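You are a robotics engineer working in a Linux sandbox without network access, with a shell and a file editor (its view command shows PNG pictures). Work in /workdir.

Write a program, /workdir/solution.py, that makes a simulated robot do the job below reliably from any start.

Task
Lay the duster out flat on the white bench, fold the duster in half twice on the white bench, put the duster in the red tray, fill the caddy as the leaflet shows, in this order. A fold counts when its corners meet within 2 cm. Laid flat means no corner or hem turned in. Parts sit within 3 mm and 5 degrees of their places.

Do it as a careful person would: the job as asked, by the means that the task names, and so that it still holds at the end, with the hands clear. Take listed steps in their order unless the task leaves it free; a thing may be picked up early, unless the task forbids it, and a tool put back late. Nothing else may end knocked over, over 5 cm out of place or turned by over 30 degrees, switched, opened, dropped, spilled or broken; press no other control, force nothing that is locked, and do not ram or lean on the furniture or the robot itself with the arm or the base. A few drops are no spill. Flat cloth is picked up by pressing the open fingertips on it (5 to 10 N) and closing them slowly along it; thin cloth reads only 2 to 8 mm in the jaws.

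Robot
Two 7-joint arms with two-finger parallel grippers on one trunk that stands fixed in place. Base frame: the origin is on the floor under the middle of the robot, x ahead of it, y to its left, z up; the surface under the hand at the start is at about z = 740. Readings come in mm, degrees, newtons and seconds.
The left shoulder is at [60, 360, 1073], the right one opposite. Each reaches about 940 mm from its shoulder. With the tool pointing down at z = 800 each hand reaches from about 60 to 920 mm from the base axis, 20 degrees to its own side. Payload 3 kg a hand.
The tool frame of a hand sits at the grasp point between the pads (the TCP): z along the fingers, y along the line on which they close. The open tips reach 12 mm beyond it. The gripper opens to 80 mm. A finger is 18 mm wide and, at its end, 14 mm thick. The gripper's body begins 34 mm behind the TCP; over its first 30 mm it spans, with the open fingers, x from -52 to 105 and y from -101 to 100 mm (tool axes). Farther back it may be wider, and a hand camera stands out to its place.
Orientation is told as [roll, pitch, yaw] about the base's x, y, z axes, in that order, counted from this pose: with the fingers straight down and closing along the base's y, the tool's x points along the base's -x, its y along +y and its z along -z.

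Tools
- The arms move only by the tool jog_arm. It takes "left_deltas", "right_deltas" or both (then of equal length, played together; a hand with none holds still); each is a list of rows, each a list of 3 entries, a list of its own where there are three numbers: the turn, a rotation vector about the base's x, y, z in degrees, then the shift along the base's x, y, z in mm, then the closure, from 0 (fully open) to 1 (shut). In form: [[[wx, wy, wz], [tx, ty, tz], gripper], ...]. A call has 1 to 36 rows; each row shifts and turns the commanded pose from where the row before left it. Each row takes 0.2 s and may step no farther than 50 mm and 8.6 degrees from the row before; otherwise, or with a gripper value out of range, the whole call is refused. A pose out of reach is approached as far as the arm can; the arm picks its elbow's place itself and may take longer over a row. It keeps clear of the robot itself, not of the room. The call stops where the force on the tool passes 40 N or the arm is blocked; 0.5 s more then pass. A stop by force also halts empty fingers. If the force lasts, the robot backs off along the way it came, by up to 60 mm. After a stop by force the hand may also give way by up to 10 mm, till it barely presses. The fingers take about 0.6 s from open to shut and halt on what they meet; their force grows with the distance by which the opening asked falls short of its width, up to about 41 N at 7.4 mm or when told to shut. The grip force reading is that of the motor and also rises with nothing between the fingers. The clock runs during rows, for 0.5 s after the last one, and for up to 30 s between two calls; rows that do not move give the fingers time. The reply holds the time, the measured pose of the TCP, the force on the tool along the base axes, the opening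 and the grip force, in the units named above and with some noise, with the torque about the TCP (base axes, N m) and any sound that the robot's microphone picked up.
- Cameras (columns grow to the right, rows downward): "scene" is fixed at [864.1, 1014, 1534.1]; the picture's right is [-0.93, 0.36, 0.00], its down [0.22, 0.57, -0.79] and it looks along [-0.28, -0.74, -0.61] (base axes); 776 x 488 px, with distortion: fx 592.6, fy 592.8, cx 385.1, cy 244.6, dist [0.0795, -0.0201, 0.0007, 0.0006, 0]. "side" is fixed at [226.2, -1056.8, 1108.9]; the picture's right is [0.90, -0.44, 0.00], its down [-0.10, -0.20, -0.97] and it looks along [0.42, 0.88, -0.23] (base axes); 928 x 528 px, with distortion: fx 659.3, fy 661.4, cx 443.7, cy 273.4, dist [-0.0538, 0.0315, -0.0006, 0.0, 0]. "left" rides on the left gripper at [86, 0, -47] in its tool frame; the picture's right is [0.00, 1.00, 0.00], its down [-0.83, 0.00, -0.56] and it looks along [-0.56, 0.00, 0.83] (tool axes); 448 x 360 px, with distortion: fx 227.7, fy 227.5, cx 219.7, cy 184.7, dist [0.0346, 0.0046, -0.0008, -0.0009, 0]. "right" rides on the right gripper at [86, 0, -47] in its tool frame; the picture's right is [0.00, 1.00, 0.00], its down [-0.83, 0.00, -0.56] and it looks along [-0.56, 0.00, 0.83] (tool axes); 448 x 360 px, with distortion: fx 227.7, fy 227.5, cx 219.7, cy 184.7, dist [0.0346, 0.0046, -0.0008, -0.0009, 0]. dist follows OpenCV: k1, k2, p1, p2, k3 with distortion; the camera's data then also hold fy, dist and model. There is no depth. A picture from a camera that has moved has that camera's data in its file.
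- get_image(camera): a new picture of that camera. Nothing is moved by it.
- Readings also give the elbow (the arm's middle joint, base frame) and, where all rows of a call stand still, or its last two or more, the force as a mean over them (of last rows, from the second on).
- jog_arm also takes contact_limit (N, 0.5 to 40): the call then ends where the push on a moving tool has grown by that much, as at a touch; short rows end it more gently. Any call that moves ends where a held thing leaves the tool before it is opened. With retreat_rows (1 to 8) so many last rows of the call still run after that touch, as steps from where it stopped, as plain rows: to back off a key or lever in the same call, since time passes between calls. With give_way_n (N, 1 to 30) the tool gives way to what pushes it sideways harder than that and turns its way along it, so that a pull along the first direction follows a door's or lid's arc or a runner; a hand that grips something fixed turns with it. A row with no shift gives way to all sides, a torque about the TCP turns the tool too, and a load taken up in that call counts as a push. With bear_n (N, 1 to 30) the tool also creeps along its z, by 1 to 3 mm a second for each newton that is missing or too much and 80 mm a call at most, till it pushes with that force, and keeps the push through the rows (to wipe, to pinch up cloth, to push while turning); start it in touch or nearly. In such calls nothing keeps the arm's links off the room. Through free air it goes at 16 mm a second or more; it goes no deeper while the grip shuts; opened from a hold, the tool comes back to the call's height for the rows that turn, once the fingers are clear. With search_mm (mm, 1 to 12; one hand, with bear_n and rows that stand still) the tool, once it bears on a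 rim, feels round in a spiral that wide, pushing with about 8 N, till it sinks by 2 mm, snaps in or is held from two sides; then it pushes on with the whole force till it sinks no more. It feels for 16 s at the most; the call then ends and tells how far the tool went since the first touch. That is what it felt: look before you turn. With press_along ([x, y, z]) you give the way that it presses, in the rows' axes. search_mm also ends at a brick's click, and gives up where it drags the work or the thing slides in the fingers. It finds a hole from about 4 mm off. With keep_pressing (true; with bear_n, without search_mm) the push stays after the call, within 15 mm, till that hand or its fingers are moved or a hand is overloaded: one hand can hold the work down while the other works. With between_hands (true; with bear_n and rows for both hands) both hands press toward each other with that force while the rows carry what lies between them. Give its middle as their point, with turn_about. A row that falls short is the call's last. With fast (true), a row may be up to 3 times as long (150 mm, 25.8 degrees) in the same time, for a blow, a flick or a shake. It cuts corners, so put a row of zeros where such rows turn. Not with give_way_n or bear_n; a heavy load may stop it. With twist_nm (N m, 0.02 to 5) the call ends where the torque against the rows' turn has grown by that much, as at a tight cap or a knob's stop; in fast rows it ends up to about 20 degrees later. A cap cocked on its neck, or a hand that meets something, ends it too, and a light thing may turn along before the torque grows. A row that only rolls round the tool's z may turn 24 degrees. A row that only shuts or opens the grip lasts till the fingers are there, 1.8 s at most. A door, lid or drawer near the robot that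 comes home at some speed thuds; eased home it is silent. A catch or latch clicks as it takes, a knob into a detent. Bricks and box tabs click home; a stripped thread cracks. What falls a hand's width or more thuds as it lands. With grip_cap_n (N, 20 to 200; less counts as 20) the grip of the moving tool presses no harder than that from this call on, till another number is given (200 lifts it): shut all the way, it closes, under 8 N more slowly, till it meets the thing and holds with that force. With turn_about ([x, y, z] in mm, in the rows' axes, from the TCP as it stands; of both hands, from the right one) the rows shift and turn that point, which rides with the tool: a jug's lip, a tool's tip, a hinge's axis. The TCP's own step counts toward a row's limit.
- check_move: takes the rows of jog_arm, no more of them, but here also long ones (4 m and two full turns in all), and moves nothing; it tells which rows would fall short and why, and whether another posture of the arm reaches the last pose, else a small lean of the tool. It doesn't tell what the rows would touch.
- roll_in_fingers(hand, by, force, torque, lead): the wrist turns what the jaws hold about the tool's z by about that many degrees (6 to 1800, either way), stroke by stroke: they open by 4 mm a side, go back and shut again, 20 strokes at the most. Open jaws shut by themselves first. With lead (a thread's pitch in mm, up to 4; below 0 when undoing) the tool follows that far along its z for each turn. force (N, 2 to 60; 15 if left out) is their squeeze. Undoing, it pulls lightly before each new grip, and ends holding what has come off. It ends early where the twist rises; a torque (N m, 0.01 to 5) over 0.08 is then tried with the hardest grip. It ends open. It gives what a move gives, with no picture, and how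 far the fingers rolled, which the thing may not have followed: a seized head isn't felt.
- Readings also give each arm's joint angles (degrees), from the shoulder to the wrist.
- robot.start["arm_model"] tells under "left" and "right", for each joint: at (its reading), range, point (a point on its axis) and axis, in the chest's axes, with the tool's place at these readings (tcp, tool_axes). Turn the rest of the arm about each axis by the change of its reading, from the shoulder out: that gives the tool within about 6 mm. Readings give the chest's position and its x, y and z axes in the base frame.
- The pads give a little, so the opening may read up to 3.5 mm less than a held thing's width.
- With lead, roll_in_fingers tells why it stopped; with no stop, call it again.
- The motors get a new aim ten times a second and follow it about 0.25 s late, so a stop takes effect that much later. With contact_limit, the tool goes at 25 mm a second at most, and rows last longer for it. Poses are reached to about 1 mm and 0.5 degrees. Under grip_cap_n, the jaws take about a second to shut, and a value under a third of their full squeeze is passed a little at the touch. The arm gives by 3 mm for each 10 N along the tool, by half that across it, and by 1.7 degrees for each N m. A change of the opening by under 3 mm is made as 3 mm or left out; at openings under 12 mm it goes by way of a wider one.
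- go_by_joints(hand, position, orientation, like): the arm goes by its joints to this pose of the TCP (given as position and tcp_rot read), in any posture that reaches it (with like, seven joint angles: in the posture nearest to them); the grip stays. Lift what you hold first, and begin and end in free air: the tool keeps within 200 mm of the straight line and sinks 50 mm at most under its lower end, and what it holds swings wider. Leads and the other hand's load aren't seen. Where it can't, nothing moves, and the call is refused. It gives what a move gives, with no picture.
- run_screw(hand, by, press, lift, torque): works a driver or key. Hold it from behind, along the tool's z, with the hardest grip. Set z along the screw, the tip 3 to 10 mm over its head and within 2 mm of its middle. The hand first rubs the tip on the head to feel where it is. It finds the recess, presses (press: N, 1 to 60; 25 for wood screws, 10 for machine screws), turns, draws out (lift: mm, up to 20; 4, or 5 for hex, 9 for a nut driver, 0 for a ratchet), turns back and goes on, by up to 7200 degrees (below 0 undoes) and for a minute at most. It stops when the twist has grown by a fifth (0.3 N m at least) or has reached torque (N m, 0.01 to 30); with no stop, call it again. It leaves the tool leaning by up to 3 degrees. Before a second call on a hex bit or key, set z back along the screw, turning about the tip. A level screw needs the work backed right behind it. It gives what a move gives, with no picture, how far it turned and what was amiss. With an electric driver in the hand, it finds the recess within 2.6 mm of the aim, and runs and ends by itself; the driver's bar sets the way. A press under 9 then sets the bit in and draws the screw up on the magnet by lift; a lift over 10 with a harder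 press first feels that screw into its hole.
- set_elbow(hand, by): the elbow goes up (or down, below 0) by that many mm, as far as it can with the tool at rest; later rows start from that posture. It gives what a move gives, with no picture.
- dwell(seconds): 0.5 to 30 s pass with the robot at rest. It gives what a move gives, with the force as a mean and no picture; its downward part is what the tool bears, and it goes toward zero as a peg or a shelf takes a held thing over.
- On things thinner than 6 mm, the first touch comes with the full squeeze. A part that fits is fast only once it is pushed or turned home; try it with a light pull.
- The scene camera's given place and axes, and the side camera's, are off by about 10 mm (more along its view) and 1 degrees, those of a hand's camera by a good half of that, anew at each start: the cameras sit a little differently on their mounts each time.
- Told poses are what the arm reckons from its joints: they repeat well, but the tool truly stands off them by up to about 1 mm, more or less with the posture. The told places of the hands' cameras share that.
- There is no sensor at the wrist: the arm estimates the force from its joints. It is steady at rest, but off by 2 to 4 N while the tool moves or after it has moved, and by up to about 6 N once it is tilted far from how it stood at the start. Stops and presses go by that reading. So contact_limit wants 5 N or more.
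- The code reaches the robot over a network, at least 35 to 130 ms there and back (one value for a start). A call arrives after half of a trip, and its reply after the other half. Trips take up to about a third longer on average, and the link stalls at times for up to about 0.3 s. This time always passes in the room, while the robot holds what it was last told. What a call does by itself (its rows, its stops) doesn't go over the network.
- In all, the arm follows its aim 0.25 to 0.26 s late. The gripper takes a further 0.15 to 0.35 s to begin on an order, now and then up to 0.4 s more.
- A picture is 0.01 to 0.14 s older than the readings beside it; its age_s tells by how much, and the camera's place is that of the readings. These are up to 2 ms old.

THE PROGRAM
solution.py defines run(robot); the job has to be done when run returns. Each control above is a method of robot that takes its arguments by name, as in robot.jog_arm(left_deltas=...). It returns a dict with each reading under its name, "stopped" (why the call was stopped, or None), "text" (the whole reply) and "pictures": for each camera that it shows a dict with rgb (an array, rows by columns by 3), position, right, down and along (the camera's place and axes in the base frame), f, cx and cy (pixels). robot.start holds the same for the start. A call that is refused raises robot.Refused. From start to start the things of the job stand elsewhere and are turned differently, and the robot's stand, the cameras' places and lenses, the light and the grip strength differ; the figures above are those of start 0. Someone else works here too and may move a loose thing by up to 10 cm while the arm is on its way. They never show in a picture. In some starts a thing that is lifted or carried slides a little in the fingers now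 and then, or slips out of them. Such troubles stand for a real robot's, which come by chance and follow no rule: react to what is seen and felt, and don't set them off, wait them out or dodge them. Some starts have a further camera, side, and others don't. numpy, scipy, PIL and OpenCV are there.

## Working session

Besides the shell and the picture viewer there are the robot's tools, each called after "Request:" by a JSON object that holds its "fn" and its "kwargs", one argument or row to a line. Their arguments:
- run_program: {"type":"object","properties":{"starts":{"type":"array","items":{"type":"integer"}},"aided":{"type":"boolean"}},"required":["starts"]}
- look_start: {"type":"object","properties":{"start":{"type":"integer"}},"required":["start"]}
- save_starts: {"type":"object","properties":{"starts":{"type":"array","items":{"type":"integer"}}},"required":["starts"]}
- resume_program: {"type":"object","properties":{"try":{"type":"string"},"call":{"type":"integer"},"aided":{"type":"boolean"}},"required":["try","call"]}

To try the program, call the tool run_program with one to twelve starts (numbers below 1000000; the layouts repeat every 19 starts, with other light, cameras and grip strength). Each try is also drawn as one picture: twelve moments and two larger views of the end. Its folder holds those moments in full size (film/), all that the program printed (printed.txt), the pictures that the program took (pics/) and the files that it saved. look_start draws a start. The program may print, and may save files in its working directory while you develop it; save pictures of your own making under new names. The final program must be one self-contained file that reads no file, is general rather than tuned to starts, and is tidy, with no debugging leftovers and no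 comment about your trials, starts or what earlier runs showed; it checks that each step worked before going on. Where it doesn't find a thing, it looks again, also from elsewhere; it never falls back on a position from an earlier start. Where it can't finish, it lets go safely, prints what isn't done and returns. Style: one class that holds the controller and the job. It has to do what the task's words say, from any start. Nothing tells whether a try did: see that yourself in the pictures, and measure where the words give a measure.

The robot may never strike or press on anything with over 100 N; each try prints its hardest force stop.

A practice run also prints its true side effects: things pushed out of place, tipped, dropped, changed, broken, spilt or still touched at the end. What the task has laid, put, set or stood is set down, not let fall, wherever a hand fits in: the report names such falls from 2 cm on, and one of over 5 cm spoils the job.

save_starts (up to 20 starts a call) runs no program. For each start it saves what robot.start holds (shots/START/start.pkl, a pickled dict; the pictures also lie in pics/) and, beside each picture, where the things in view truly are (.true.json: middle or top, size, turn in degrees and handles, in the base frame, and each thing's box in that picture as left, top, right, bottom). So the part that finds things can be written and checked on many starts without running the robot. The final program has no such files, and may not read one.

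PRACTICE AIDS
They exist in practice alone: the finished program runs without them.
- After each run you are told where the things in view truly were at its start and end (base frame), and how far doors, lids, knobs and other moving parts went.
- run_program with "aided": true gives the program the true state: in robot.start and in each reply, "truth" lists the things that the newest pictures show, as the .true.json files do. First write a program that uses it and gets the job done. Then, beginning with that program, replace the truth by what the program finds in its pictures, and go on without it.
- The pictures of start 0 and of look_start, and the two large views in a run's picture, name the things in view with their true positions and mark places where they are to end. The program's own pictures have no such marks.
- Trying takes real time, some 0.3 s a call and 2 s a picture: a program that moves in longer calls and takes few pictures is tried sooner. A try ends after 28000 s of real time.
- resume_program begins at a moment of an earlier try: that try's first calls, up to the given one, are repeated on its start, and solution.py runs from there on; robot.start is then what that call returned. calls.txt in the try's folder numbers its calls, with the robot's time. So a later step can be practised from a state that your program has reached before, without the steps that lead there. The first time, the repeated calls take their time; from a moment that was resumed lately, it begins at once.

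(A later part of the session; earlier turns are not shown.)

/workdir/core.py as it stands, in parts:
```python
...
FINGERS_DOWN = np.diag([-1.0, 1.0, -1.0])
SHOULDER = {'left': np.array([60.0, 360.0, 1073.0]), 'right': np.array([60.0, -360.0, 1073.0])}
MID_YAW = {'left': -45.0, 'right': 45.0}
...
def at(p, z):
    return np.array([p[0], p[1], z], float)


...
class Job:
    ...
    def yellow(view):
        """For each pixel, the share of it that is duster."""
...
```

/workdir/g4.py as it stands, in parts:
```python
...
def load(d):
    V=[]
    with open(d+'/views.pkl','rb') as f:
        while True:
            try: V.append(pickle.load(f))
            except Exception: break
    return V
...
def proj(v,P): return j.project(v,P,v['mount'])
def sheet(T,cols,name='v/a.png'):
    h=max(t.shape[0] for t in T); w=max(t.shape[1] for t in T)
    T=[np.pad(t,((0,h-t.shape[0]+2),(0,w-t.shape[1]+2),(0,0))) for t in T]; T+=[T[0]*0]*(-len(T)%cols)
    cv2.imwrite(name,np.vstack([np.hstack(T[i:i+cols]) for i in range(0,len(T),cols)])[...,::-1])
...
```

```bash
cd /workdir; for s in 114 115 117 122; do echo "=== $s"; grep -E "FOLDING|VERDICT|DO |draw_out|NOFOLD|corners|set_down|slew|draw_in|in tray|pinched \{|hem (left|right)|square_up" runs/049_start$s/log.txt | cut -c1-170 | sed 's/^\[ *[0-9]* *\([0-9]*\)\.[0-9]|[ 0-9]*\]/\1/' | awk '{ if ($2=="hem" || $2=="pinched" || $2=="corners") printf(" | %s", substr($0, index($0,$2))); else printf("\n%s", $0) }' | sed "s/'left': //; s/'right': //g" | cut -c1-330; echo; done
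```

```text
=== 114

51 draw_out [543. -83.   0.] | pinched {4.0} () dip 0.0
74 draw_out [ 492. -282.    0.] | pinched {13.9} () dip 0.0
100 DO ends 133 [([641.0, -178.0], 15, 9), ([646.0, -513.0], 40, 0)] lean 10 | hem left 6.5 eff [] | pinched {3.0, 2.6} [] dip 2.0
132 DO hem 43 [([591.0, 24.0], 13, 4.5), ([406.0, -254.0], 13, 4.5)] lean 10 | hem left -4.0 eff [[-15.0, 5.0]] | hem right 2.0 eff [[13.7, 8.9]] | pinched {2.0, 2.3} [] dip 0.0
159 DO hem 65 [([360.0, -47.0], 13, 4.5), ([363.0, -378.0], 13, 4.5)] lean 10 | hem left -2.0 eff [[-14.1, 5.8]] | hem right -0.5 eff [[10.0, 7.2]] | pinched {1.7, 2.3} [] dip 2.0
198 FOLDING 0 inset 4.5 opening 50 lean 10 | hem left 1.0 eff [[11.5, 7.0]] | hem right 17.0 eff [[-8.2, 7.7]] | pinched {2.3, 0.0} () dip 0.0
233 square_up -9
243 DO hem 78 [([347.0, -66.0], 13, 4.5), ([364.0, -402.0], 13, 4.5)] lean 10 | hem left 4.0 eff [[-15.0, 8.8]] | hem right 4.0 eff [[12.3, 10.3]] | pinched {2.6, 2.6} [] dip 2.0
272 DO hem 69 [([360.0, -48.0], 13, 4.5), ([369.0, -384.0], 13, 4.5)] lean 10 | hem left -0.5 eff [[-13.6, 3.3]] | hem right 0.5 eff [[10.4, 6.6]] | pinched {2.0, 2.0} [] dip 0.0
318 FOLDING 0 inset 4.5 opening 50 lean 10 | hem left 0.5 eff [[10.5, 6.1]] | hem right 12.0 eff [[-8.3, 7.3]] | pinched {2.6, 2.0} () dip 2.0 | corners [[8.5, -0.5], [5.4, 2.8]] 9
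347 VERDICT 1 0.0 False true 19 fumbles 0 [[363, -396, 742], [347, -58, 741], [366, -62, 763], [364, -386, 743]]
347 DO hem 77 [([347.0, -61.0], 13, 7), ([364.0, -396.0], 13, 7)] lean 10 | hem left 14.5 eff [[-11.1, -1.9], [-16.0, 16.8]] | hem right 1.5 eff [[2.8, 8.1], [12.7, 9.6]] | pinched {2.3, 2.3} ['left', 'right'] dip -1
377 DO hem 76 [([375.0, -38.0], 13, 4.5), ([357.0, -375.0], 13, 4.5)] lean 10 | hem left 30.0 eff [[-15.7, 16.5]]
389 DO hem 72 [([375.0, -37.0], 13, 4.5), ([358.0, -375.0], 13, 4.5)] lean 10 | hem left 5.0 eff [[-15.3, 11.2]] | hem right 0.5 eff [[12.5, 6.9]] | pinched {2.6, 2.0} [] dip 2.0
447 square_up 7
457 DO hem 84 [([360.0, -22.0], 13, 4.5), ([347.0, -361.0], 13, 4.5)] lean 10 | hem left 21.5 eff [[-14.6, 15.6]] | hem right 4.5 eff [[10.3, 9.6]] | pinched {2.6, 2.3} [] dip 0.0
479 DO hem 72 [([357.0, -47.0], 13, 4.5), ([363.0, -382.0], 13, 4.5)] lean 10 | hem left -0.5 eff [[-14.7, 5.3]] | hem right 1.5 eff [[14.3, 8.6]] | pinched {2.0, 2.3} [] dip 0.0
502 DO hem 63 [([358.0, -49.0], 13, 4.5), ([366.0, -386.0], 13, 4.5)] lean 10 | hem left -1.0 eff [[-16.5, 4.9]] | hem right 2.0 eff [[8.7, 5.9]] | pinched {2.0, 2.3} [] dip 0.0
523 DO hem 73 [([361.0, -49.0], 13, 4.5), ([359.0, -383.0], 13, 4.5)] lean 10 | hem left 1.0 eff [[-15.6, 6.4]] | hem right 5.0 eff [[12.7, 10.7]] | pinched {2.6, 2.3} [] dip 0.0
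546 DO hem 72 [([369.0, -43.0], 13, 4.5), ([372.0, -379.0], 13, 4.5)] lean 10 | hem left -3.5 eff [[-16.4, 3.4]] | hem right 2.5 eff [[8.8, 6.6]] | pinched {2.0, 2.6} [] dip 0.0
610 square_up 7
623 DO hem 82 [([357.0, -60.0], 13, 4.5), ([358.0, -396.0], 13, 4.5)] lean 10 | hem left -1.0 eff [[-15.5, 6.5]] | hem right 3.0 eff [[11.5, 8.4]] | pinched {2.0, 2.3} [] dip 0.0
648 DO hem 75 [([360.0, -48.0], 13, 4.5), ([368.0, -383.0], 13, 4.5)] lean 10 | hem left -2.0 eff [[-17.8, 3.9]] | hem right 5.5 eff [[11.1, 8.9]] | pinched {2.0, 2.3} [] dip 2.0
671 DO hem 72 [([356.0, -59.0], 13, 4.5), ([366.0, -392.0], 13, 4.5)] lean 10 | hem left 0.5 eff [[-16.6, 5.8]] | hem right 5.0 eff [[13.1, 9.4]] | pinched {2.6, 2.3} [] dip 2.0
701 DO hem 70 [([360.0, -50.0], 13, 4.5), ([371.0, -386.0], 13, 4.5)] lean 10 | hem left -2.0 eff [[-17.0, 4.5]] | hem right 1.5 eff [[11.8, 7.9]] | pinched {1.7, 2.3} [] dip 0.0
734 FOLDING 0 inset 4.5 opening 50 lean 10 | hem left 0.5 eff [[19.1, 5.2]] | hem right 12.0 eff [[-7.2, 4.5]] | pinched {2.6, 2.0} () dip 2.0 | corners [[6.5, 0.5], [0.1, 5.5]] 8
763 VERDICT 1 0.0 True true 8 fumbles 0 [[363, -401, 745], [342, -63, 741], [343, -66, 749], [362, -393, 744]]
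765 slew [ 435. -228.    0.] [ 520. -129.    0.] -94
780 FOLDING 1 inset 11.0 opening 50 lean 10
821 VERDICT 1 0.0 True true 9 fumbles 1 [[347, -52, 746], [679, -32, 741], [678, -34, 743], [356, -50, 744]]
825 FOLDING 1 inset 11.0 opening 50 lean 6 | hem left 15.5 eff [[16.6, 21.4], [18.5, 22.5]] | hem right -1.5 eff [] | pinched {4.0, 2.3} () dip 3.0
866 VERDICT 1 0.0 False true 8 fumbles 2 [[351, -54, 746], [675, -31, 741], [682, -33, 747], [359, -52, 745]]
866 DO hem 77 [([355.0, -55.0], 13, 7), ([681.0, -31.0], 13, 7)] lean 10 | hem left -0.5 eff [[8.8, 9.5], [17.0, 8.1]] | hem right 0.5 eff [[-6.5, 7.5], [-13.4, 5.0]] | pinched {5.9, 9.9} ['left', 'right'] dip -1
890 DO hem 77 [([355.0, -60.0], 16, 7), ([681.0, -28.0], 16, 7)] lean 10 | hem left 2.0 eff [[11.5, 11.4], [19.5, 12.2]] | hem right 0.0 eff [[-11.9, 5.5], [-18.5, 0.8]] | pinched {2.6, 2.3} ['left', 'right'] dip -1
936 FOLDING 0 inset 4.5 opening 50 lean 10 | hem left 9.0 eff [[12.6, 11.9]] | hem right -4.0 eff [[-10.5, 5.2]] | pinched {2.6, 2.3} () dip 2.0 | corners [[4.5, -0.1], [5.1, 12.4]] 0
986 VERDICT 1 0.0 True true 11 fumbles 0 [[350, -37, 743], [367, -370, 747], [362, -365, 748], [359, -44, 761]]
996 slew [ 440. -204.    0.] [ 520. -129.    0.] -92
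1014 FOLDING 1 inset 11.0 opening 50 lean 6 | hem left 25.0 eff [[6.6, 16.7], [19.4, 22.6]] | hem right -1.5 eff [] | pinched {4.0, 6.6} () dip 3.0 | corners [[12.6, 8.5], [-9.8, 4.9]] -9
1061 VERDICT 2 0.0 False true 34 fumbles 0 [[318, -94, 748], [315, -128, 745], [318, -108, 743], [316, -101, 742]]
1061 draw_out [ 353. -124.    0.] | pinched {2.6} () dip 0.0
1082 draw_out [ 537. -235.    0.] | pinched {2.3} () dip 0.0
1114 DO ends 94 [([465.0, -266.0], 15, 9), ([644.0, -506.0], 40, 0)] lean 10 | hem left 0.5 eff [[7.1, -45.1]] | pinched {2.6, 2.6} [] dip 2.0
1139 DO hem 36 [([511.0, -28.0], 13, 4.5), ([475.0, -356.0], 13, 4.5)] lean 10 | hem left 11.0 eff [[-14.2, 13.2], [57.1, 30.7]] | hem right 2.0 eff [[11.7, 4.9]] | pinched {2.0, 2.3} ['left', 'right'] dip -1
1162 DO hem 64 [([373.0, -50.0], 13, 4.5), ([387.0, -376.0], 13, 4.5)] lean 10 | hem left -1.5 eff [[-16.6, 4.1]] | hem right 10.0 eff [[7.5, 9.5]] | pinched {2.3, 2.6} [] dip 2.0
1203 FOLDING 0 inset 4.5 opening 50 lean 10 | hem left 1.0 eff [[16.5, 5.2]] | hem right -0.5 eff [[-6.7, 6.1]] | pinched {2.3, 2.0} () dip 0.0 | corners [[0.7, -12.0], [0.8, 3.6]] -6
1249 VERDICT 1 0.0 True true 13 fumbles 0 [[335, -67, 748], [374, -379, 756], [369, -391, 746], [338, -55, 748]]
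1260 slew [ 437. -217.    0.] [ 520. -129.    0.] -95
1275 FOLDING 1 inset 11.0 opening 50 lean 6 | hem left 10.0 eff [[19.0, 8.8], [17.3, 20.7]] | hem right -3.0 eff [] | pinched {3.6, 0.0} () dip 5.0

=== 115

51 draw_out [ 625. -163.    0.] | pinched {2.9} () dip 0.0
75 draw_out [ 516. -282.    0.] | pinched {0.0} () dip 0.0
88 draw_out [ 510. -273.    0.] | pinched {2.5} () dip 0.0
113 DO ends 104 [([575.0, -291.0], 15, 9), ([665.0, -598.0], 40, 0)] lean 10 | hem left -1.5 eff [[-18.3, -29.1], [-34.1, -18.1]] | pinched {3.2, 2.9} [] dip 2.0
148 DO hem 26 [([360.0, -347.0], 13, 4.5), ([675.0, -397.0], 13, 4.5)] lean 10 | hem left 2.0 eff [[-10.1, 5.8]] | hem right -8.0 eff [[5.0, 9.2]] | pinched {1.8, 2.5} [] dip 0.0
221 square_up 9
235 FOLDING 0 inset 4.5 opening 50 lean 10 | hem left 11.0 eff [[9.7, 11.8]] | hem right 18.0 eff [[-5.4, 7.2]] | pinched {2.5, 2.5} () dip 2.0 | corners [[15.9, 2.8], [21.9, 2.1]] 9
283 VERDICT 1 0.0 False true 19 fumbles 0 [[389, -433, 741], [383, -127, 741], [384, -108, 741], [393, -445, 741]]
283 DO hem 77 [([384.0, -110.0], 13, 7), ([389.0, -441.0], 13, 7)] lean 10 | hem left 26.0 eff [[4.3, 18.3], [-14.7, 17.0]]
290 DO hem 77 [([383.0, -108.0], 13, 7), ([389.0, -443.0], 13, 7)] lean 10 | hem left 26.5 eff [[5.5, 17.7], [-13.4, 16.4]]
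296 DO hem 77 [([383.0, -108.0], 13, 7), ([389.0, -443.0], 13, 7)] lean 10 | hem left 26.0 eff [[5.7, 17.8], [-13.3, 16.4]]
307 DO hem 45 [([383.0, -108.0], 13, 4.5), ([390.0, -444.0], 13, 4.5)] lean 10 | hem left 22.0 eff [[5.8, 15.2], [-13.1, 13.8]] | hem right 2.5 eff [[1.9, 8.1], [14.0, 4.3]] | pinched {0.0, 2.2} ['left', 'right'] dip -1
324 DO hem 36 [([371.0, -116.0], 16, 6.0), ([399.0, -445.0], 16, 6.0)] lean 10 | hem left 6.0 eff [[-2.8, 11.6], [-15.6, 8.5]] | hem right 2.5 eff [[10.1, -1.2], [14.3, 8.2]] | pinched {2.2, 2.5} ['left', 'right'] dip -1
349 DO hem 71 [([392.0, -55.0], 13, 4.5), ([386.0, -390.0], 13, 4.5)] lean 10 | hem left 0.5 eff [[-14.9, 5.1]] | hem right 2.0 eff [[11.9, 5.5]] | pinched {2.2, 1.8} [] dip 0.0
397 FOLDING 0 inset 4.5 opening 50 lean 10 | hem left 27.5 eff [[16.4, 16.9]]
405 FOLDING 0 inset 4.5 opening 50 lean 10 | hem left 25.5 eff [[16.3, 17.1]]
411 FOLDING 0 inset 4.5 opening 50 lean 10 | hem left 26.0 eff [[16.2, 16.8]]
432 FOLDING 0 inset 4.5 opening 50 lean 10 | hem left 24.5 eff [[15.0, 16.5]] | hem right 4.5 eff [[-14.4, 5.0]] | pinched {2.5, 2.9} () dip 0.0 | corners [[13.9, -9.0], [12.0, -2.5]] 3
488 VERDICT 1 0.0 False true 25 fumbles 0 [[382, -420, 741], [387, -82, 741], [364, -92, 745], [375, -422, 748]]
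488 DO hem 77 [([371.0, -86.0], 13, 7), ([375.0, -421.0], 13, 7)] lean 10 | hem left -7.5 eff [[-7.1, 6.6], [-16.8, -16.5]] | hem right -1.0 eff [[12.4, -1.4], [14.3, 5.6]] | pinched {1.8, 1.8} ['left', 'right'] dip -1
540 FOLDING 0 inset 4.5 opening 50 lean 10 | hem left -1.5 eff [[9.8, 7.4]] | hem right -2.0 eff [[-8.8, 7.4]] | pinched {2.2, 2.5} () dip 2.0 | corners [[16.3, -3.1], [4.6, 4.9]] -5
589 VERDICT 1 0.0 True true 10 fumbles 0 [[395, -440, 741], [371, -105, 741], [369, -107, 753], [393, -430, 744]]
594 NOFOLD 1 [[715.0, -233.0], [715.0, -55.0], [370.0, -55.0], [370.0, -233.0]]
594 slew [ 465. -265.    0.] [ 542. -169.    0.] -94
608 FOLDING 1 inset 11.0 opening 50 lean 6 | hem left -3.0 eff [[13.8, 10.6], [14.8, 10.7]] | hem right -1.0 eff [] | pinched {2.5, 4.7} () dip 3.0
644 VERDICT 1 0.0 True true 22 fumbles 1 [[369, -98, 741], [687, -88, 741], [702, -72, 748], [379, -96, 744]]
649 FOLDING 1 inset 11.0 opening 50 lean 6 | hem left -2.5 eff [[-0.4, -5.1], [14.4, 11.1]] | hem right 0.5 eff [] | pinched {3.2, 6.5} () dip 3.0 | corners [[0.8, 2.6], [1.8, 3.1]] 0
691 VERDICT 2 0.0 False true 13 fumbles 0 [[360, -87, 741], [367, -85, 758], [354, -88, 744], [365, -84, 742]]
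691 draw_out [ 394. -109.    0.] | pinched {10.8} () dip 0.0
714 draw_out [ 616. -253.    0.] | pinched {3.2} () dip 0.0
742 DO ends 108 [([438.0, -373.0], 15, 9), ([671.0, -610.0], 40, 0)] lean 10 | hem left 5.0 eff [[-39.8, -19.9]] | pinched {2.5, 3.2} [] dip 0.0
768 DO edge 255 [([630.0, -48.0], 20, 6.5), ([447.0, -252.0], 20, 6.5)] lean 10 | hem left 10.0 eff [[-48.8, 16.7]] | hem right 1.0 eff [[17.5, 7.5], [-25.1, -29.6]] | pinched {2.5, 2.5} ['left', 'right'] dip -1
841 square_up 11
841 NOFOLD 0 [[383.0, -352.0], [715.0, -367.0], [740.0, -45.0], [413.0, -21.0]]
841 DO hem 74 [([385.0, -350.0], 13, 4.5), ([713.0, -364.0], 13, 4.5)] lean 10 | hem left 17.5 eff [[-9.7, 13.5]] | hem right 0.0 eff [[18.4, 1.1]] | pinched {2.5, 2.2} [] dip 0.0
882 FOLDING 0 inset 4.5 opening 50 lean 10 | hem left -1.5 eff [[8.2, 5.8]] | hem right 2.0 eff [[-15.3, 6.6]] | pinched {2.2, 2.9} () dip 2.0 | corners [[15.0, 2.2], [21.4, 10.2]] -2
936 VERDICT 1 0.0 True true 9 fumbles 0 [[394, -78, 744], [395, -408, 750], [400, -411, 748], [395, -87, 753]]
942 NOFOLD 1 [[715.0, -233.0], [715.0, -55.0], [370.0, -55.0], [370.0, -233.0]]
942 slew [ 474. -245.    0.] [ 542. -169.    0.] -90
955 FOLDING 1 inset 11.0 opening 50 lean 6 | hem left 1.5 eff [[12.7, 8.8], [14.3, 16.9]] | hem right -2.5 eff [] | pinched {4.7, 3.2} () dip 3.0 | corners [[4.7, -13.8], [3.0, 0.1]] -10
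974 draw_out [ 411. -226.    0.]
991 draw_out [ 388. -121.    0.] | pinched {2.9} () dip 0.0
1016 draw_out [ 502. -375.    0.] | pinched {3.2} () dip 0.0
1041 DO ends 118 [([462.0, -380.0], 15, 9), ([678.0, -634.0], 40, 0)] lean 10 | hem left 30.0 eff [[59.5, -35.2]]
1049 DO ends 119 [([462.0, -380.0], 15, 9), ([676.0, -636.0], 40, 0)] lean 10 | hem left 30.0 eff [[59.6, -36.3]]
1057 DO ends 118 [([463.0, -382.0], 15, 9), ([677.0, -635.0], 40, 0)] lean 10 | hem left 30.0 eff [[57.4, -36.0]]
1064 DO ends 120 [([460.0, -379.0], 15, 9), ([675.0, -636.0], 40, 0)] lean 10 | hem left 30.0 eff []
1072 DO ends 117 [([463.0, -381.0], 15, 9), ([679.0, -635.0], 40, 0)] lean 10 | hem left 30.0 eff [[58.0, -35.1]]
1079 DO ends 117 [([463.0, -381.0], 15, 9), ([678.0, -635.0], 40, 0)] lean 10 | hem left 30.0 eff [[58.3, -35.8]]
1086 draw_out [ 478. -317.    0.] | pinched {2.5} () dip 0.0
1116 DO ends 147 [([461.0, -400.0], 15, 9), ([649.0, -596.0], 40, 0)] lean 10 | hem left 30.0 eff [[-17.5, 0.4], [0.7, -41.7]]
1124 DO ends 147 [([461.0, -398.0], 15, 9), ([642.0, -593.0], 40, 0)] lean 10 | hem left 30.0 eff [[-16.5, 1.0], [1.2, -41.4]]
1131 DO ends 147 [([460.0, -397.0], 15, 9), ([647.0, -591.0], 40, 0)] lean 10 | hem left 30.0 eff [[-14.5, 1.6], [3.9, -40.5]]
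1139 DO ends 147 [([460.0, -398.0], 15, 9), ([649.0, -591.0], 40, 0)] lean 10 | hem left 7.5 eff [[-15.2, -1.2], [3.3, -43.2]] | pinched {2.5, 3.2} [] dip 0.0
1164 DO hem 11 [([370.0, -90.0], 13, 4.5), ([655.0, -79.0], 13, 4.5)] lean 10 | hem left 18.5 eff [[11.5, 14.9]] | hem right 3.5 eff [[23.1, -14.7]] | pinched {1.8, 2.2} [] dip 2.0
1179 set_down right
1202 DO ends 430 [([567.0, -200.0], 40, 0), ([647.0, -606.0], 40, 0)] lean 10 | pinched {10.1, 3.6} [] dip 0.0
1230 draw_out [ 524. -242.    0.] | pinched {3.2} () dip 0.0
1258 draw_out [ 656. -382.    0.]

=== 117

75 draw_out [729. -94.   0.] | pinched {8.2} () dip 0.0
100 draw_out [ 527. -317.    0.] | pinched {0.2} () dip 0.0
114 draw_out [ 523. -314.    0.] | pinched {2.6} () dip 0.0
138 DO ends 122 [([568.0, -283.0], 15, 9), ([651.0, -603.0], 40, 0)] lean 10 | hem left -5.5 eff [] | pinched {2.6, 3.5} [] dip 0.0
163 DO hem 51 [([456.0, -55.0], 13, 4.5), ([415.0, -387.0], 13, 4.5)] lean 10 | hem left 0.0 eff [[-15.3, 3.5]] | hem right 4.0 eff [[13.9, 7.5]] | pinched {1.6, 2.4} [] dip 0.0
217 DO hem 73 [([364.0, -122.0], 13, 4.5), ([385.0, -458.0], 13, 4.5)] lean 10 | hem left 2.0 eff [[-14.0, 6.8]] | hem right 30.0 eff [[12.0, 13.8]]
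227 DO hem 81 [([364.0, -122.0], 13, 4.5), ([385.0, -458.0], 13, 4.5)] lean 10 | hem left 2.0 eff [[-13.9, 6.4]] | hem right 30.0 eff [[12.0, 13.7]]
236 DO hem 74 [([365.0, -121.0], 13, 4.5), ([385.0, -458.0], 13, 4.5)] lean 10 | hem left 1.0 eff [[-13.5, 6.1]] | hem right 30.0 eff [[11.8, 13.8]]
246 DO hem 81 [([364.0, -122.0], 13, 4.5), ([385.0, -458.0], 13, 4.5)] lean 10 | hem left 1.0 eff [[-13.6, 5.8]] | hem right 30.0 eff [[11.8, 13.4]]
271 DO hem 82 [([366.0, -123.0], 13, 4.5), ([385.0, -458.0], 13, 4.5)] lean 10 | hem left 0.5 eff [[-13.8, 4.7]] | hem right 4.0 eff [[12.0, 7.9]] | pinched {2.3, 2.1} [] dip 2.0
295 DO hem 71 [([384.0, -100.0], 13, 4.5), ([396.0, -434.0], 13, 4.5)] lean 10 | hem left 4.0 eff [[-15.0, 9.7]] | hem right 30.0 eff [[13.5, 16.0]]
307 DO hem 75 [([384.0, -100.0], 13, 4.5), ([395.0, -435.0], 13, 4.5)] lean 10 | hem left 6.0 eff [[-15.5, 11.7]] | hem right 3.5 eff [[13.1, 8.5]] | pinched {2.3, 1.9} [] dip 0.0
331 DO hem 72 [([387.0, -97.0], 13, 4.5), ([383.0, -432.0], 13, 4.5)] lean 10 | hem left 2.5 eff [[-11.8, 6.2]] | hem right 30.0 eff [[13.7, 13.2]]
343 DO hem 68 [([388.0, -96.0], 13, 4.5), ([382.0, -432.0], 13, 4.5)] lean 10 | hem left 3.0 eff [[-11.1, 7.0]] | hem right 30.0 eff [[14.0, 12.9]]
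353 DO hem 69 [([388.0, -96.0], 13, 4.5), ([383.0, -432.0], 13, 4.5)] lean 10 | hem left 2.0 eff [[-11.4, 6.0]] | hem right 30.0 eff [[13.6, 13.2]]
364 DO hem 71 [([388.0, -96.0], 13, 4.5), ([383.0, -432.0], 13, 4.5)] lean 10 | hem left 1.5 eff [[-11.0, 5.5]] | hem right 30.0 eff [[14.4, 13.1]]
374 DO hem 63 [([387.0, -96.0], 13, 4.5), ([383.0, -432.0], 13, 4.5)] lean 10 | hem left 2.5 eff [[-11.2, 6.0]] | hem right 30.0 eff [[14.2, 13.2]]
383 DO hem 66 [([387.0, -97.0], 13, 4.5), ([383.0, -433.0], 13, 4.5)] lean 10 | hem left 2.0 eff [[-11.6, 5.6]] | hem right 30.0 eff [[13.5, 13.1]]
393 draw_out [ 422. -190.    0.] | pinched {2.2} () dip 0.0
418 draw_out [ 549. -391.    0.] | pinched {3.9} () dip 0.0
445 draw_out [ 590. -354.    0.] | pinched {3.4} () dip 0.0
475 draw_out [ 563. -394.    0.] | pinched {4.1} () dip 0.0
501 draw_out [ 569. -383.    0.] | pinched {3.7} () dip 0.0
546 DO ends 64 [([512.0, -371.0], 15, 9), ([677.0, -619.0], 40, 0)] lean 10 | hem left 6.5 eff [] | pinched {6.7, 2.9} [] dip 2.0
579 draw_out [ 575. -361.    0.] | pinched {2.8} () dip 0.0
604 draw_out [ 566. -333.    0.] | pinched {2.9} () dip 0.0
627 DO ends 129 [([600.0, -305.0], 15, 9), ([679.0, -617.0], 40, 0)] lean 10 | hem left 9.0 eff [] | pinched {4.0, 3.0} [] dip 2.0
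656 DO edge 303 [([519.0, -60.0], 20, 6.5), ([421.0, -322.0], 20, 6.5)] lean 10 | hem left 14.0 eff [[-18.8, 13.3], [31.0, -61.9]] | hem right 1.0 eff [[-26.5, -2.4]] | pinched {2.6, 2.4} ['left', 'right'] dip -1
711 FOLDING 0 inset 11.5 opening 36 lean 20 | hem left 9.0 eff [[14.4, 19.4]] | hem right 3.0 eff [[-12.0, 14.4]] | pinched {2.4, 2.3} () dip 0.0 | corners [[12.6, 6.0], [11.7, 13.1]] 1
762 VERDICT 1 0.0 True true 2 fumbles 0 [[406, -84, 741], [404, -85, 754], [380, -412, 752], [380, -414, 741]]
764 slew [ 475. -256.    0.] [ 543. -178.    0.] -86
781 FOLDING 1 inset 11.0 opening 50 lean 6 | hem left 0.5 eff [[17.7, 12.2], [18.8, 11.2]] | hem right 15.0 eff [] | pinched {2.1, 0.0} () dip 5.0
823 VERDICT 1 0.0 True true 8 fumbles 1 [[690, -78, 744], [693, -85, 758], [372, -109, 753], [368, -109, 742]]
828 FOLDING 1 inset 11.0 opening 50 lean 6 | hem left 6.5 eff [[9.8, 15.0], [17.0, 12.6]] | hem right -3.5 eff [] | pinched {3.3, 1.9} () dip 5.0
873 VERDICT 1 0.0 False true 10 fumbles 2 [[677, -74, 745], [685, -80, 756], [371, -109, 753], [368, -109, 742]]
873 DO hem 77 [([370.0, -113.0], 13, 7), ([684.0, -80.0], 13, 7)] lean 10 | hem left -3.5 eff [[11.2, 7.1], [14.2, 7.5]] | hem right -2.5 eff [[-6.3, 11.0], [-13.6, 4.2]] | pinched {2.2, 3.0} ['left', 'right'] dip -1
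891 DO hem 77 [([368.0, -110.0], 16, 7), ([688.0, -80.0], 16, 7)] lean 10 | hem left 7.5 eff [[10.5, 10.6], [10.4, 12.6]] | hem right 23.5 eff [[9.8, 4.7], [-14.5, 7.5]] | pinched {2.4, 3.4} ['left', 'right'] dip -1
909 DO hem 77 [([375.0, -106.0], 19, 7), ([690.0, -81.0], 19, 7)] lean 10 | hem left 11.0 eff [[12.7, 16.0], [15.9, 13.3]] | hem right 23.0 eff [[8.3, 8.3], [-15.8, 9.4]] | pinched {3.4, 3.6} ['left', 'right'] dip -1
926 draw_out [ 392. -132.    0.] | pinched {8.6} () dip 0.0
949 draw_out [ 495. -275.    0.] | pinched {2.2} () dip 0.0
971 DO ends 76 [([595.0, -298.0], 15, 9), ([657.0, -623.0], 40, 0)] lean 10 | hem left -13.5 eff [] | pinched {2.4, 3.5} [] dip 2.0
1002 draw_out [ 518. -207.    0.] | pinched {3.0} () dip 0.0
1028 draw_out [ 560. -392.    0.] | pinched {4.0} () dip 0.0
1055 DO ends 115 [([439.0, -368.0], 15, 9), ([636.0, -634.0], 40, 0)] lean 10 | hem left 30.0 eff []
1062 DO ends 113 [([442.0, -370.0], 15, 9), ([641.0, -637.0], 40, 0)] lean 10 | hem left 12.0 eff [] | pinched {2.4, 2.1} [] dip 2.0
1089 DO edge 235 [([463.0, -249.0], 20, 6.5), ([606.0, -411.0], 20, 6.5)] lean 20 | hem left 0.5 eff [[-24.5, 2.6], [-31.8, -45.1]] | hem right -1.5 eff [] | pinched {1.6, 1.8} ['left', 'right'] dip -1
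1127 square_up -7
1146 FOLDING 0 inset 4.5 opening 50 lean 10 | hem left 18.0 eff [[10.0, 12.5]] | hem right 4.5 eff [[-11.9, 10.4]] | pinched {0.0, 2.2} () dip 2.0
1183 FOLDING 0 inset 6.0 opening 50 lean 10 | hem left 16.0 eff [[13.2, 9.1]] | hem right 9.0 eff [[-19.0, 13.3]] | pinched {1.6, 2.4} () dip 2.0 | corners [[2.5, -0.6], [14.5, 2.6]] 10
1236 VERDICT 1 0.0 True true 21 fumbles 0 [[369, -99, 741], [357, -435, 746], [360, -435, 747], [388, -109, 745]]
1239 slew [ 446. -272.    0.] [ 543. -178.    0.] -87
1257 FOLDING 1 inset 11.0 opening 50 lean 6 | hem left -3.0 eff [[-10.4, 6.4], [15.2, 11.2]] | hem right 30.0 eff []
1289 VERDICT 1 0.0 False true 27 fumbles 1 [[664, -52, 741], [350, -150, 747], [357, -146, 745], [669, -79, 745]]
1289 DO hem 45 [([348.0, -149.0], 45, 7), ([662.0, -56.0], 45, 7)] lean 10 | hem left 4.5 eff [[35.2, 12.1], [43.0, 10.2]] | hem right -0.5 eff [[-45.1, -17.5], [-48.0, 9.8]]

=== 122

71 draw_out [654. -29.   0.] | pinched {3.7} () dip 0.0
94 draw_out [ 559. -226.    0.] | pinched {2.4} () dip 0.0
116 DO ends 90 [([648.0, -256.0], 15, 9), ([698.0, -515.0], 40, 0)] lean 10 | hem left 6.5 eff [[-13.4, -17.6], [8.2, -56.2]] | pinched {2.4, 2.4} [] dip 2.0
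145 DO hem 34 [([555.0, 39.0], 13, 4.5), ([449.0, -239.0], 13, 4.5)] lean 10 | hem left 14.5 eff [[12.4, 7.0], [33.0, -54.4]] | hem right 1.0 eff [[13.9, 5.2]] | pinched {11.9, 2.0} [] dip 0.0
182 square_up 13
192 FOLDING 0 inset 4.5 opening 50 lean 10 | hem left 30.0 eff [[11.1, 17.4]]
198 FOLDING 0 inset 4.5 opening 50 lean 10 | hem left 28.0 eff [[10.9, 16.8]]
205 FOLDING 0 inset 4.5 opening 50 lean 10 | hem left 30.0 eff [[11.1, 17.1]]
211 FOLDING 0 inset 4.5 opening 50 lean 10 | hem left 30.0 eff [[10.7, 16.5]]
218 DO hem 88 [([423.0, -7.0], 13, 4.5), ([442.0, -341.0], 13, 4.5)] lean 10 | hem left 1.5 eff [[-14.0, 5.4]] | hem right -0.5 eff [[14.3, 2.5]] | pinched {0.0, 0.0} [] dip 0.0
258 DO hem 70 [([447.0, -332.0], 16, 6.0), ([772.0, -314.0], 16, 6.0)] lean 10 | hem left 30.0 eff [[-17.0, 18.5]]
267 DO hem 79 [([425.0, -13.0], 16, 6.0), ([446.0, -333.0], 16, 6.0)] lean 10 | hem left 1.0 eff [[-14.1, 8.2]] | hem right 0.5 eff [[18.4, 6.5]] | pinched {2.4, 1.7} [] dip 2.0
317 FOLDING 0 inset 4.5 opening 50 lean 10 | hem left 14.5 eff [[9.9, 10.4]] | hem right 13.5 eff [[-16.3, 15.5]] | pinched {1.4, 2.4} () dip 0.0 | corners [[7.8, -4.5], [6.0, 0.7]] 4
364 VERDICT 1 0.0 True true 15 fumbles 0 [[422, -317, 748], [422, -323, 741], [436, 9, 745], [451, 8, 746]]
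369 slew [ 511. -160.    0.] [592. -93.   0.] -87
382 FOLDING 1 inset 11.0 opening 50 lean 6 | hem left 7.0 eff [[-1.9, 20.6], [13.2, 19.5]] | hem right -0.5 eff [] | pinched {2.4, 2.7} () dip 3.0
427 VERDICT 1 0.0 False true 12 fumbles 1 [[431, -23, 749], [424, -23, 741], [753, -13, 742], [758, -24, 747]]
427 DO hem 77 [([427.0, -21.0], 13, 7), ([754.0, -11.0], 13, 7)] lean 10 | hem left 1.5 eff [[9.0, 6.8], [16.0, 7.0]] | hem right 1.0 eff [[-11.5, 6.5], [-16.2, -4.7]] | pinched {2.0, 0.0} ['left', 'right'] dip -1
445 DO hem 77 [([424.0, -22.0], 16, 7), ([756.0, -8.0], 16, 7)] lean 10 | hem left 23.5 eff [[10.6, 6.2], [17.3, 13.5]] | hem right 3.0 eff [[-14.4, 6.9], [-17.8, -6.2]] | pinched {1.7, 1.7} ['left', 'right'] dip -1
471 FOLDING 0 inset 4.5 opening 50 lean 10 | hem left -4.0 eff [[15.4, 4.0]] | hem right 19.5 eff [[-12.1, 20.3]] | pinched {1.7, 2.4} () dip 2.0 | corners [[11.9, -22.1], [14.4, -10.7]] -7
528 VERDICT 1 0.0 True true 8 fumbles 0 [[432, -27, 749], [425, -26, 747], [409, -359, 741], [414, -353, 753]]
533 slew [ 498. -195.    0.] [592. -93.   0.] -87
551 FOLDING 1 inset 11.0 opening 50 lean 6 | hem left 2.5 eff [[3.5, 16.7], [11.5, 17.1]] | hem right -1.0 eff [] | pinched {2.4, 3.7} () dip 3.0
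593 VERDICT 1 0.0 False true 15 fumbles 1 [[745, -12, 748], [733, -3, 747], [423, -21, 741], [429, -26, 753]]
593 DO hem 77 [([425.0, -22.0], 13, 7), ([739.0, -2.0], 13, 7)] lean 10 | hem left 3.5 eff [[8.9, 5.7], [14.6, 11.1]] | hem right 2.5 eff [[-7.2, 8.4], [-18.6, -1.3]] | pinched {2.0, 1.7} ['left', 'right'] dip -1
636 FOLDING 0 inset 4.5 opening 50 lean 10 | hem left 0.5 eff [[13.8, 5.3]] | hem right 18.5 eff [[-11.4, 16.6]] | pinched {1.7, 3.1} () dip 0.0 | corners [[11.5, -9.8], [20.0, -8.3]] -3
692 VERDICT 1 0.0 False true 21 fumbles 0 [[413, -325, 741], [432, -334, 741], [440, -2, 745], [453, -12, 743]]
692 DO hem 77 [([436.0, -1.0], 13, 7), ([419.0, -331.0], 13, 7)] lean 10 | hem left 18.0 eff [[-2.6, -0.3], [-11.9, 13.2]] | hem right -7.5 eff [[7.7, 5.7], [15.7, -13.7]] | pinched {3.1, 0.0} ['left', 'right'] dip -1
708 DO hem 77 [([453.0, 0.0], 16, 7), ([412.0, -326.0], 16, 7)] lean 10 | hem left 15.0 eff [[-6.5, 9.0], [-16.8, 7.3]] | hem right -4.0 eff [[11.1, 4.4], [15.9, -13.3]] | pinched {3.7, 2.4} ['left', 'right'] dip -1
728 DO hem 77 [([464.0, 1.0], 19, 7), ([410.0, -326.0], 19, 7)] lean 10 | hem left 18.5 eff [[-8.3, 12.2], [-19.3, 13.0]] | hem right 13.0 eff [[15.8, 1.4], [16.0, 2.4]] | pinched {3.1, 2.4} ['left', 'right'] dip -1
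747 draw_out [ 448. -317.    0.] | pinched {3.1} () dip 0.0
770 draw_out [ 606. -240.    0.] | pinched {4.8} () dip 0.0
799 DO ends 101 [([543.0, -334.0], 15, 9), ([734.0, -511.0], 40, 0)] lean 10 | hem left 0.5 eff [[2.7, -28.3], [15.4, -27.8]] | pinched {3.4, 4.8} [] dip 2.0
828 DO edge 258 [([701.0, -13.0], 20, 6.5), ([487.0, -134.0], 20, 6.5)] lean 10 | hem left 4.0 eff [[34.5, -38.9]] | hem right 12.0 eff [[24.2, 13.1]] | pinched {9.9, 2.4} ['left', 'right'] dip -1
846 DO edge 261 [([696.0, -14.0], 20, 8.0), ([499.0, -143.0], 20, 8.0)] lean 20 | hem left 21.0 eff [[34.1, -21.0]] | hem right 0.0 eff [[23.7, 7.0]] | pinched {2.4, 2.4} ['left', 'right'] dip -1
874 DO edge 234 [([485.0, -59.0], 20, 6.5), ([439.0, -263.0], 20, 6.5)] lean 20 | hem left -3.5 eff [] | hem right 11.0 eff [[19.8, 21.5]] | pinched {9.2, 2.7} ['left', 'right'] dip -1
895 DO hem 4 [([451.0, -267.0], 16, 6.0), ([765.0, -308.0], 16, 6.0)] lean 10 | hem left 0.0 eff [[-17.9, 5.0]] | hem right 30.0 eff [[13.0, 14.2]]
904 DO edge 260 [([485.0, -58.0], 20, 8.0), ([454.0, -274.0], 20, 8.0)] lean 20 | hem left 2.5 eff [] | hem right -5.5 eff [[12.9, 8.3]] | pinched {3.7, 2.4} ['left', 'right'] dip -1
924 draw_out [ 468. -257.    0.] | pinched {2.4} () dip 0.0
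946 draw_out [ 644. -144.    0.] | pinched {3.7} () dip 0.0
978 DO ends 122 [([492.0, -284.0], 15, 9), ([726.0, -521.0], 40, 0)] lean 10 | hem left 10.0 eff [] | pinched {2.7, 4.1} [] dip 2.0
1007 DO ends 398 [([636.0, 9.0], 40, 0), ([723.0, -363.0], 40, 0)] lean 10 | pinched {2.4, 4.8} [] dip 0.0
1041 draw_out [ 551. -182.    0.] | pinched {0.0} () dip 0.0
1056 draw_out [ 578. -277.    0.] | pinched {2.4} () dip 0.0
1079 draw_out [ 582. -266.    0.] | pinched {3.1} () dip 0.0
1101 DO ends 94 [([514.0, -252.0], 15, 9), ([701.0, -515.0], 40, 0)] lean 10 | hem left -2.0 eff [] | pinched {2.4, 3.1} [] dip 2.0
1128 DO ends 404 [([699.0, 11.0], 40, 0), ([692.0, -377.0], 40, 0)] lean 10 | pinched {3.1, 3.7} [] dip 0.0
1168 DO ends 418 [([704.0, 8.0], 40, 0), ([705.0, -397.0], 40, 0)] lean 10 | pinched {3.1, 3.7} [] dip 0.0
1197 draw_out [ 567. -236.    0.] | pinched {0.0} () dip 0.0
1212 draw_out [ 554. -172.    0.] | pinched {2.0} () dip 0.0
1233 DO ends 135 [([516.0, -258.0], 15, 9), ([701.0, -525.0], 40, 0)] lean 10 | hem left -2.0 eff [] | pinched {2.7, 2.0} [] dip 2.0
1260 DO hem 69 [([509.0, 54.0], 13, 4.5), ([415.0, -260.0], 13, 4.5)] lean 10 | hem left 1.5 eff [[-13.1, 5.4]] | hem right 2.5 eff [[14.8, 7.0]] | pinched {2.0, 2.4} [] dip 0.0
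1306 square_up 11
1315 FOLDING 0 inset 4.5 opening 50 lean 10 | hem left 12.0 eff [[13.2, 12.0]] | hem right 1.5 eff [[-12.3, 6.1]] | pinched {2.0, 2.0} () dip 0.0 | corners [[15.3, -17.8], [10.5, -1.9]] -7
```

```bash
cd /workdir; cat g4.py | head -60; grep -n "hem " runs/049_start122/log.txt | sed -n 1,40p | cut -c1-120
```

```text
import sys,glob,pickle,numpy as np,cv2
import core
def load(d):
    V=[]
    with open(d+'/views.pkl','rb') as f:
        while True:
            try: V.append(pickle.load(f))
            except Exception: break
    return V
class J(core.Job):
    def __init__(s): s.mount={h:np.zeros(6) for h in core.HANDS}
j=J()
def proj(v,P): return j.project(v,P,v['mount'])
def sheet(T,cols,name='v/a.png'):
    h=max(t.shape[0] for t in T); w=max(t.shape[1] for t in T)
    T=[np.pad(t,((0,h-t.shape[0]+2),(0,w-t.shape[1]+2),(0,0))) for t in T]; T+=[T[0]*0]*(-len(T)%cols)
    cv2.imwrite(name,np.vstack([np.hstack(T[i:i+cols]) for i in range(0,len(T),cols)])[...,::-1])
if __name__=='__main__':
    T=[]
    for d in sorted(glob.glob('runs/%s_*'%sys.argv[1])):
        for v in load(d):
            if v['last']==sys.argv[2]:
                c=np.array(v['truth']['duster']['own_corners'],float); p=proj(v,c); m=p.mean(0).astype(int)
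                im=np.pad(v['rgb'],((100,100),(100,100),(0,0)))[m[1]+40:m[1]+160,m[0]+10:m[0]+190]
                im=cv2.resize(im,None,fx=2.6,fy=2.6,interpolation=cv2.INTER_CUBIC)
                for q in p: cv2.circle(im,tuple(((q-m+(90,60))*2.6).astype(int)),2,(255,0,0),-1)
                cv2.putText(im,'%s %d e%.0f'%(d[14:],v['n'],np.linalg.norm(c[:,None,:2]-c[:,:2],axis=2).max()),(3,14),0,0.5,(0,0,255),1)
                T.append(im)
    sheet(T,4)
40:[ 71 119.6| 369] hem left 6.5 eff [[-13.4, -17.6], [8.2, -56.2]]
49:[ 83 145.1| 489] DO hem 34 [([555.0, 39.0], 13, 4.5), ([449.0, -239.0], 13, 4.5)] lean 10
50:[ 85 148.3| 499] hem left 14.5 eff [[12.4, 7.0], [33.0, -54.4]]
51:[ 86 148.3| 502] hem right 1.0 eff [[13.9, 5.2]]
66:[111 195.4| 636] hem left 30.0 eff [[11.1, 17.4]]
70:[116 201.7| 651] hem left 28.0 eff [[10.9, 16.8]]
74:[121 208.7| 667] hem left 30.0 eff [[11.1, 17.1]]
78:[126 215.0| 681] hem left 30.0 eff [[10.7, 16.5]]
82:[129 218.1| 689] DO hem 88 [([423.0, -7.0], 13, 4.5), ([442.0, -341.0], 13, 4.5)] lean 10
83:[131 221.4| 695] hem left 1.5 eff [[-14.0, 5.4]]
84:[132 221.4| 698] hem right -0.5 eff [[14.3, 2.5]]
99:[153 258.7| 786] DO hem 70 [([447.0, -332.0], 16, 6.0), ([772.0, -314.0], 16, 6.0)] lean 10
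100:[155 263.4| 797] hem left 30.0 eff [[-17.0, 18.5]]
104:[158 267.3| 806] DO hem 79 [([425.0, -13.0], 16, 6.0), ([446.0, -333.0], 16, 6.0)] lean 10
105:[160 270.6| 813] hem left 1.0 eff [[-14.1, 8.2]]
106:[161 270.6| 817] hem right 0.5 eff [[18.4, 6.5]]
121:[185 320.6| 965] hem left 14.5 eff [[9.9, 10.4]]
122:[186 320.6| 969] hem right 13.5 eff [[-16.3, 15.5]]
150:[231 385.6|1173] hem left 7.0 eff [[-1.9, 20.6], [13.2, 19.5]]
151:[232 385.6|1177] hem right -0.5 eff []
167:[253 427.7|1321] DO hem 77 [([427.0, -21.0], 13, 7), ([754.0, -11.0], 13, 7)] lean 10
168:[255 431.9|1330] hem left 1.5 eff [[9.0, 6.8], [16.0, 7.0]]
169:[256 431.9|1333] hem right 1.0 eff [[-11.5, 6.5], [-16.2, -4.7]]
175:[265 445.3|1387] DO hem 77 [([424.0, -22.0], 16, 7), ([756.0, -8.0], 16, 7)] lean 10
176:[267 449.5|1395] hem left 23.5 eff [[10.6, 6.2], [17.3, 13.5]]
177:[268 449.5|1398] hem right 3.0 eff [[-14.4, 6.9], [-17.8, -6.2]]
183:[279 474.4|1490] hem left -4.0 eff [[15.4, 4.0]]
184:[280 474.4|1494] hem right 19.5 eff [[-12.1, 20.3]]
213:[325 554.8|1732] hem left 2.5 eff [[3.5, 16.7], [11.5, 17.1]]
214:[326 554.8|1736] hem right -1.0 eff []
228:[346 593.7|1874] DO hem 77 [([425.0, -22.0], 13, 7), ([739.0, -2.0], 13, 7)] lean 10
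229:[348 598.3|1881] hem left 3.5 eff [[8.9, 5.7], [14.6, 11.1]]
230:[349 598.3|1884] hem right 2.5 eff [[-7.2, 8.4], [-18.6, -1.3]]
246:[370 640.2|2022] hem left 0.5 eff [[13.8, 5.3]]
247:[371 640.2|2026] hem right 18.5 eff [[-11.4, 16.6]]
268:[399 692.6|2195] DO hem 77 [([436.0, -1.0], 13, 7), ([419.0, -331.0], 13, 7)] lean 10
269:[401 695.9|2204] hem left 18.0 eff [[-2.6, -0.3], [-11.9, 13.2]]
270:[402 695.9|2207] hem right -7.5 eff [[7.7, 5.7], [15.7, -13.7]]
277:[411 708.5|2248] DO hem 77 [([453.0, 0.0], 16, 7), ([412.0, -326.0], 16, 7)] lean 10
278:[413 711.5|2254] hem left 15.0 eff [[-6.5, 9.0], [-16.8, 7.3]]
```

```bash
cd /workdir; cat > k1.py <<'E'
from g4 import *
import re
T=[]
for st,ns in ((122,(111,153+2,185,186,280,83+48)),(117,None)):
    d='runs/049_start%d'%st; V={v['n']:v for v in load(d)}
    L=[(int(m[1]),m[2],float(m[3])) for m in re.finditer(r'\[ *(\d+)[^\]]*\] hem (\w+) (\S+)',open(d+'/log.txt').read())]
    L=[l for l in L if l[0] in ns] if ns else [l for l in L if l[2]>14][::4][:3]
    for n,h,o in L:
        v=V[n]; im=v['rgb'].copy(); y=core.Job.yellow(v)
        for q in proj(v,np.array(v['truth']['duster']['own_corners'],float)): cv2.circle(im,tuple(np.clip(q,-999,999).astype(int).tolist()),2,(255,0,0),-1)
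        q=proj(v,core.at(v['tcp'],741)); cv2.circle(im,tuple(q.astype(int).tolist()),2,(0,0,255),-1)
        cv2.putText(im,'%d %d %s %.0f'%(st,n,h,o),(3,14),0,0.5,(0,0,255),1)
        T.append(np.vstack([im,np.repeat((y[100:280]*255).astype(np.uint8)[...,None],3,2)]))
sheet(T,4)
E
python3 k1.py
```

```text
(no output)
```

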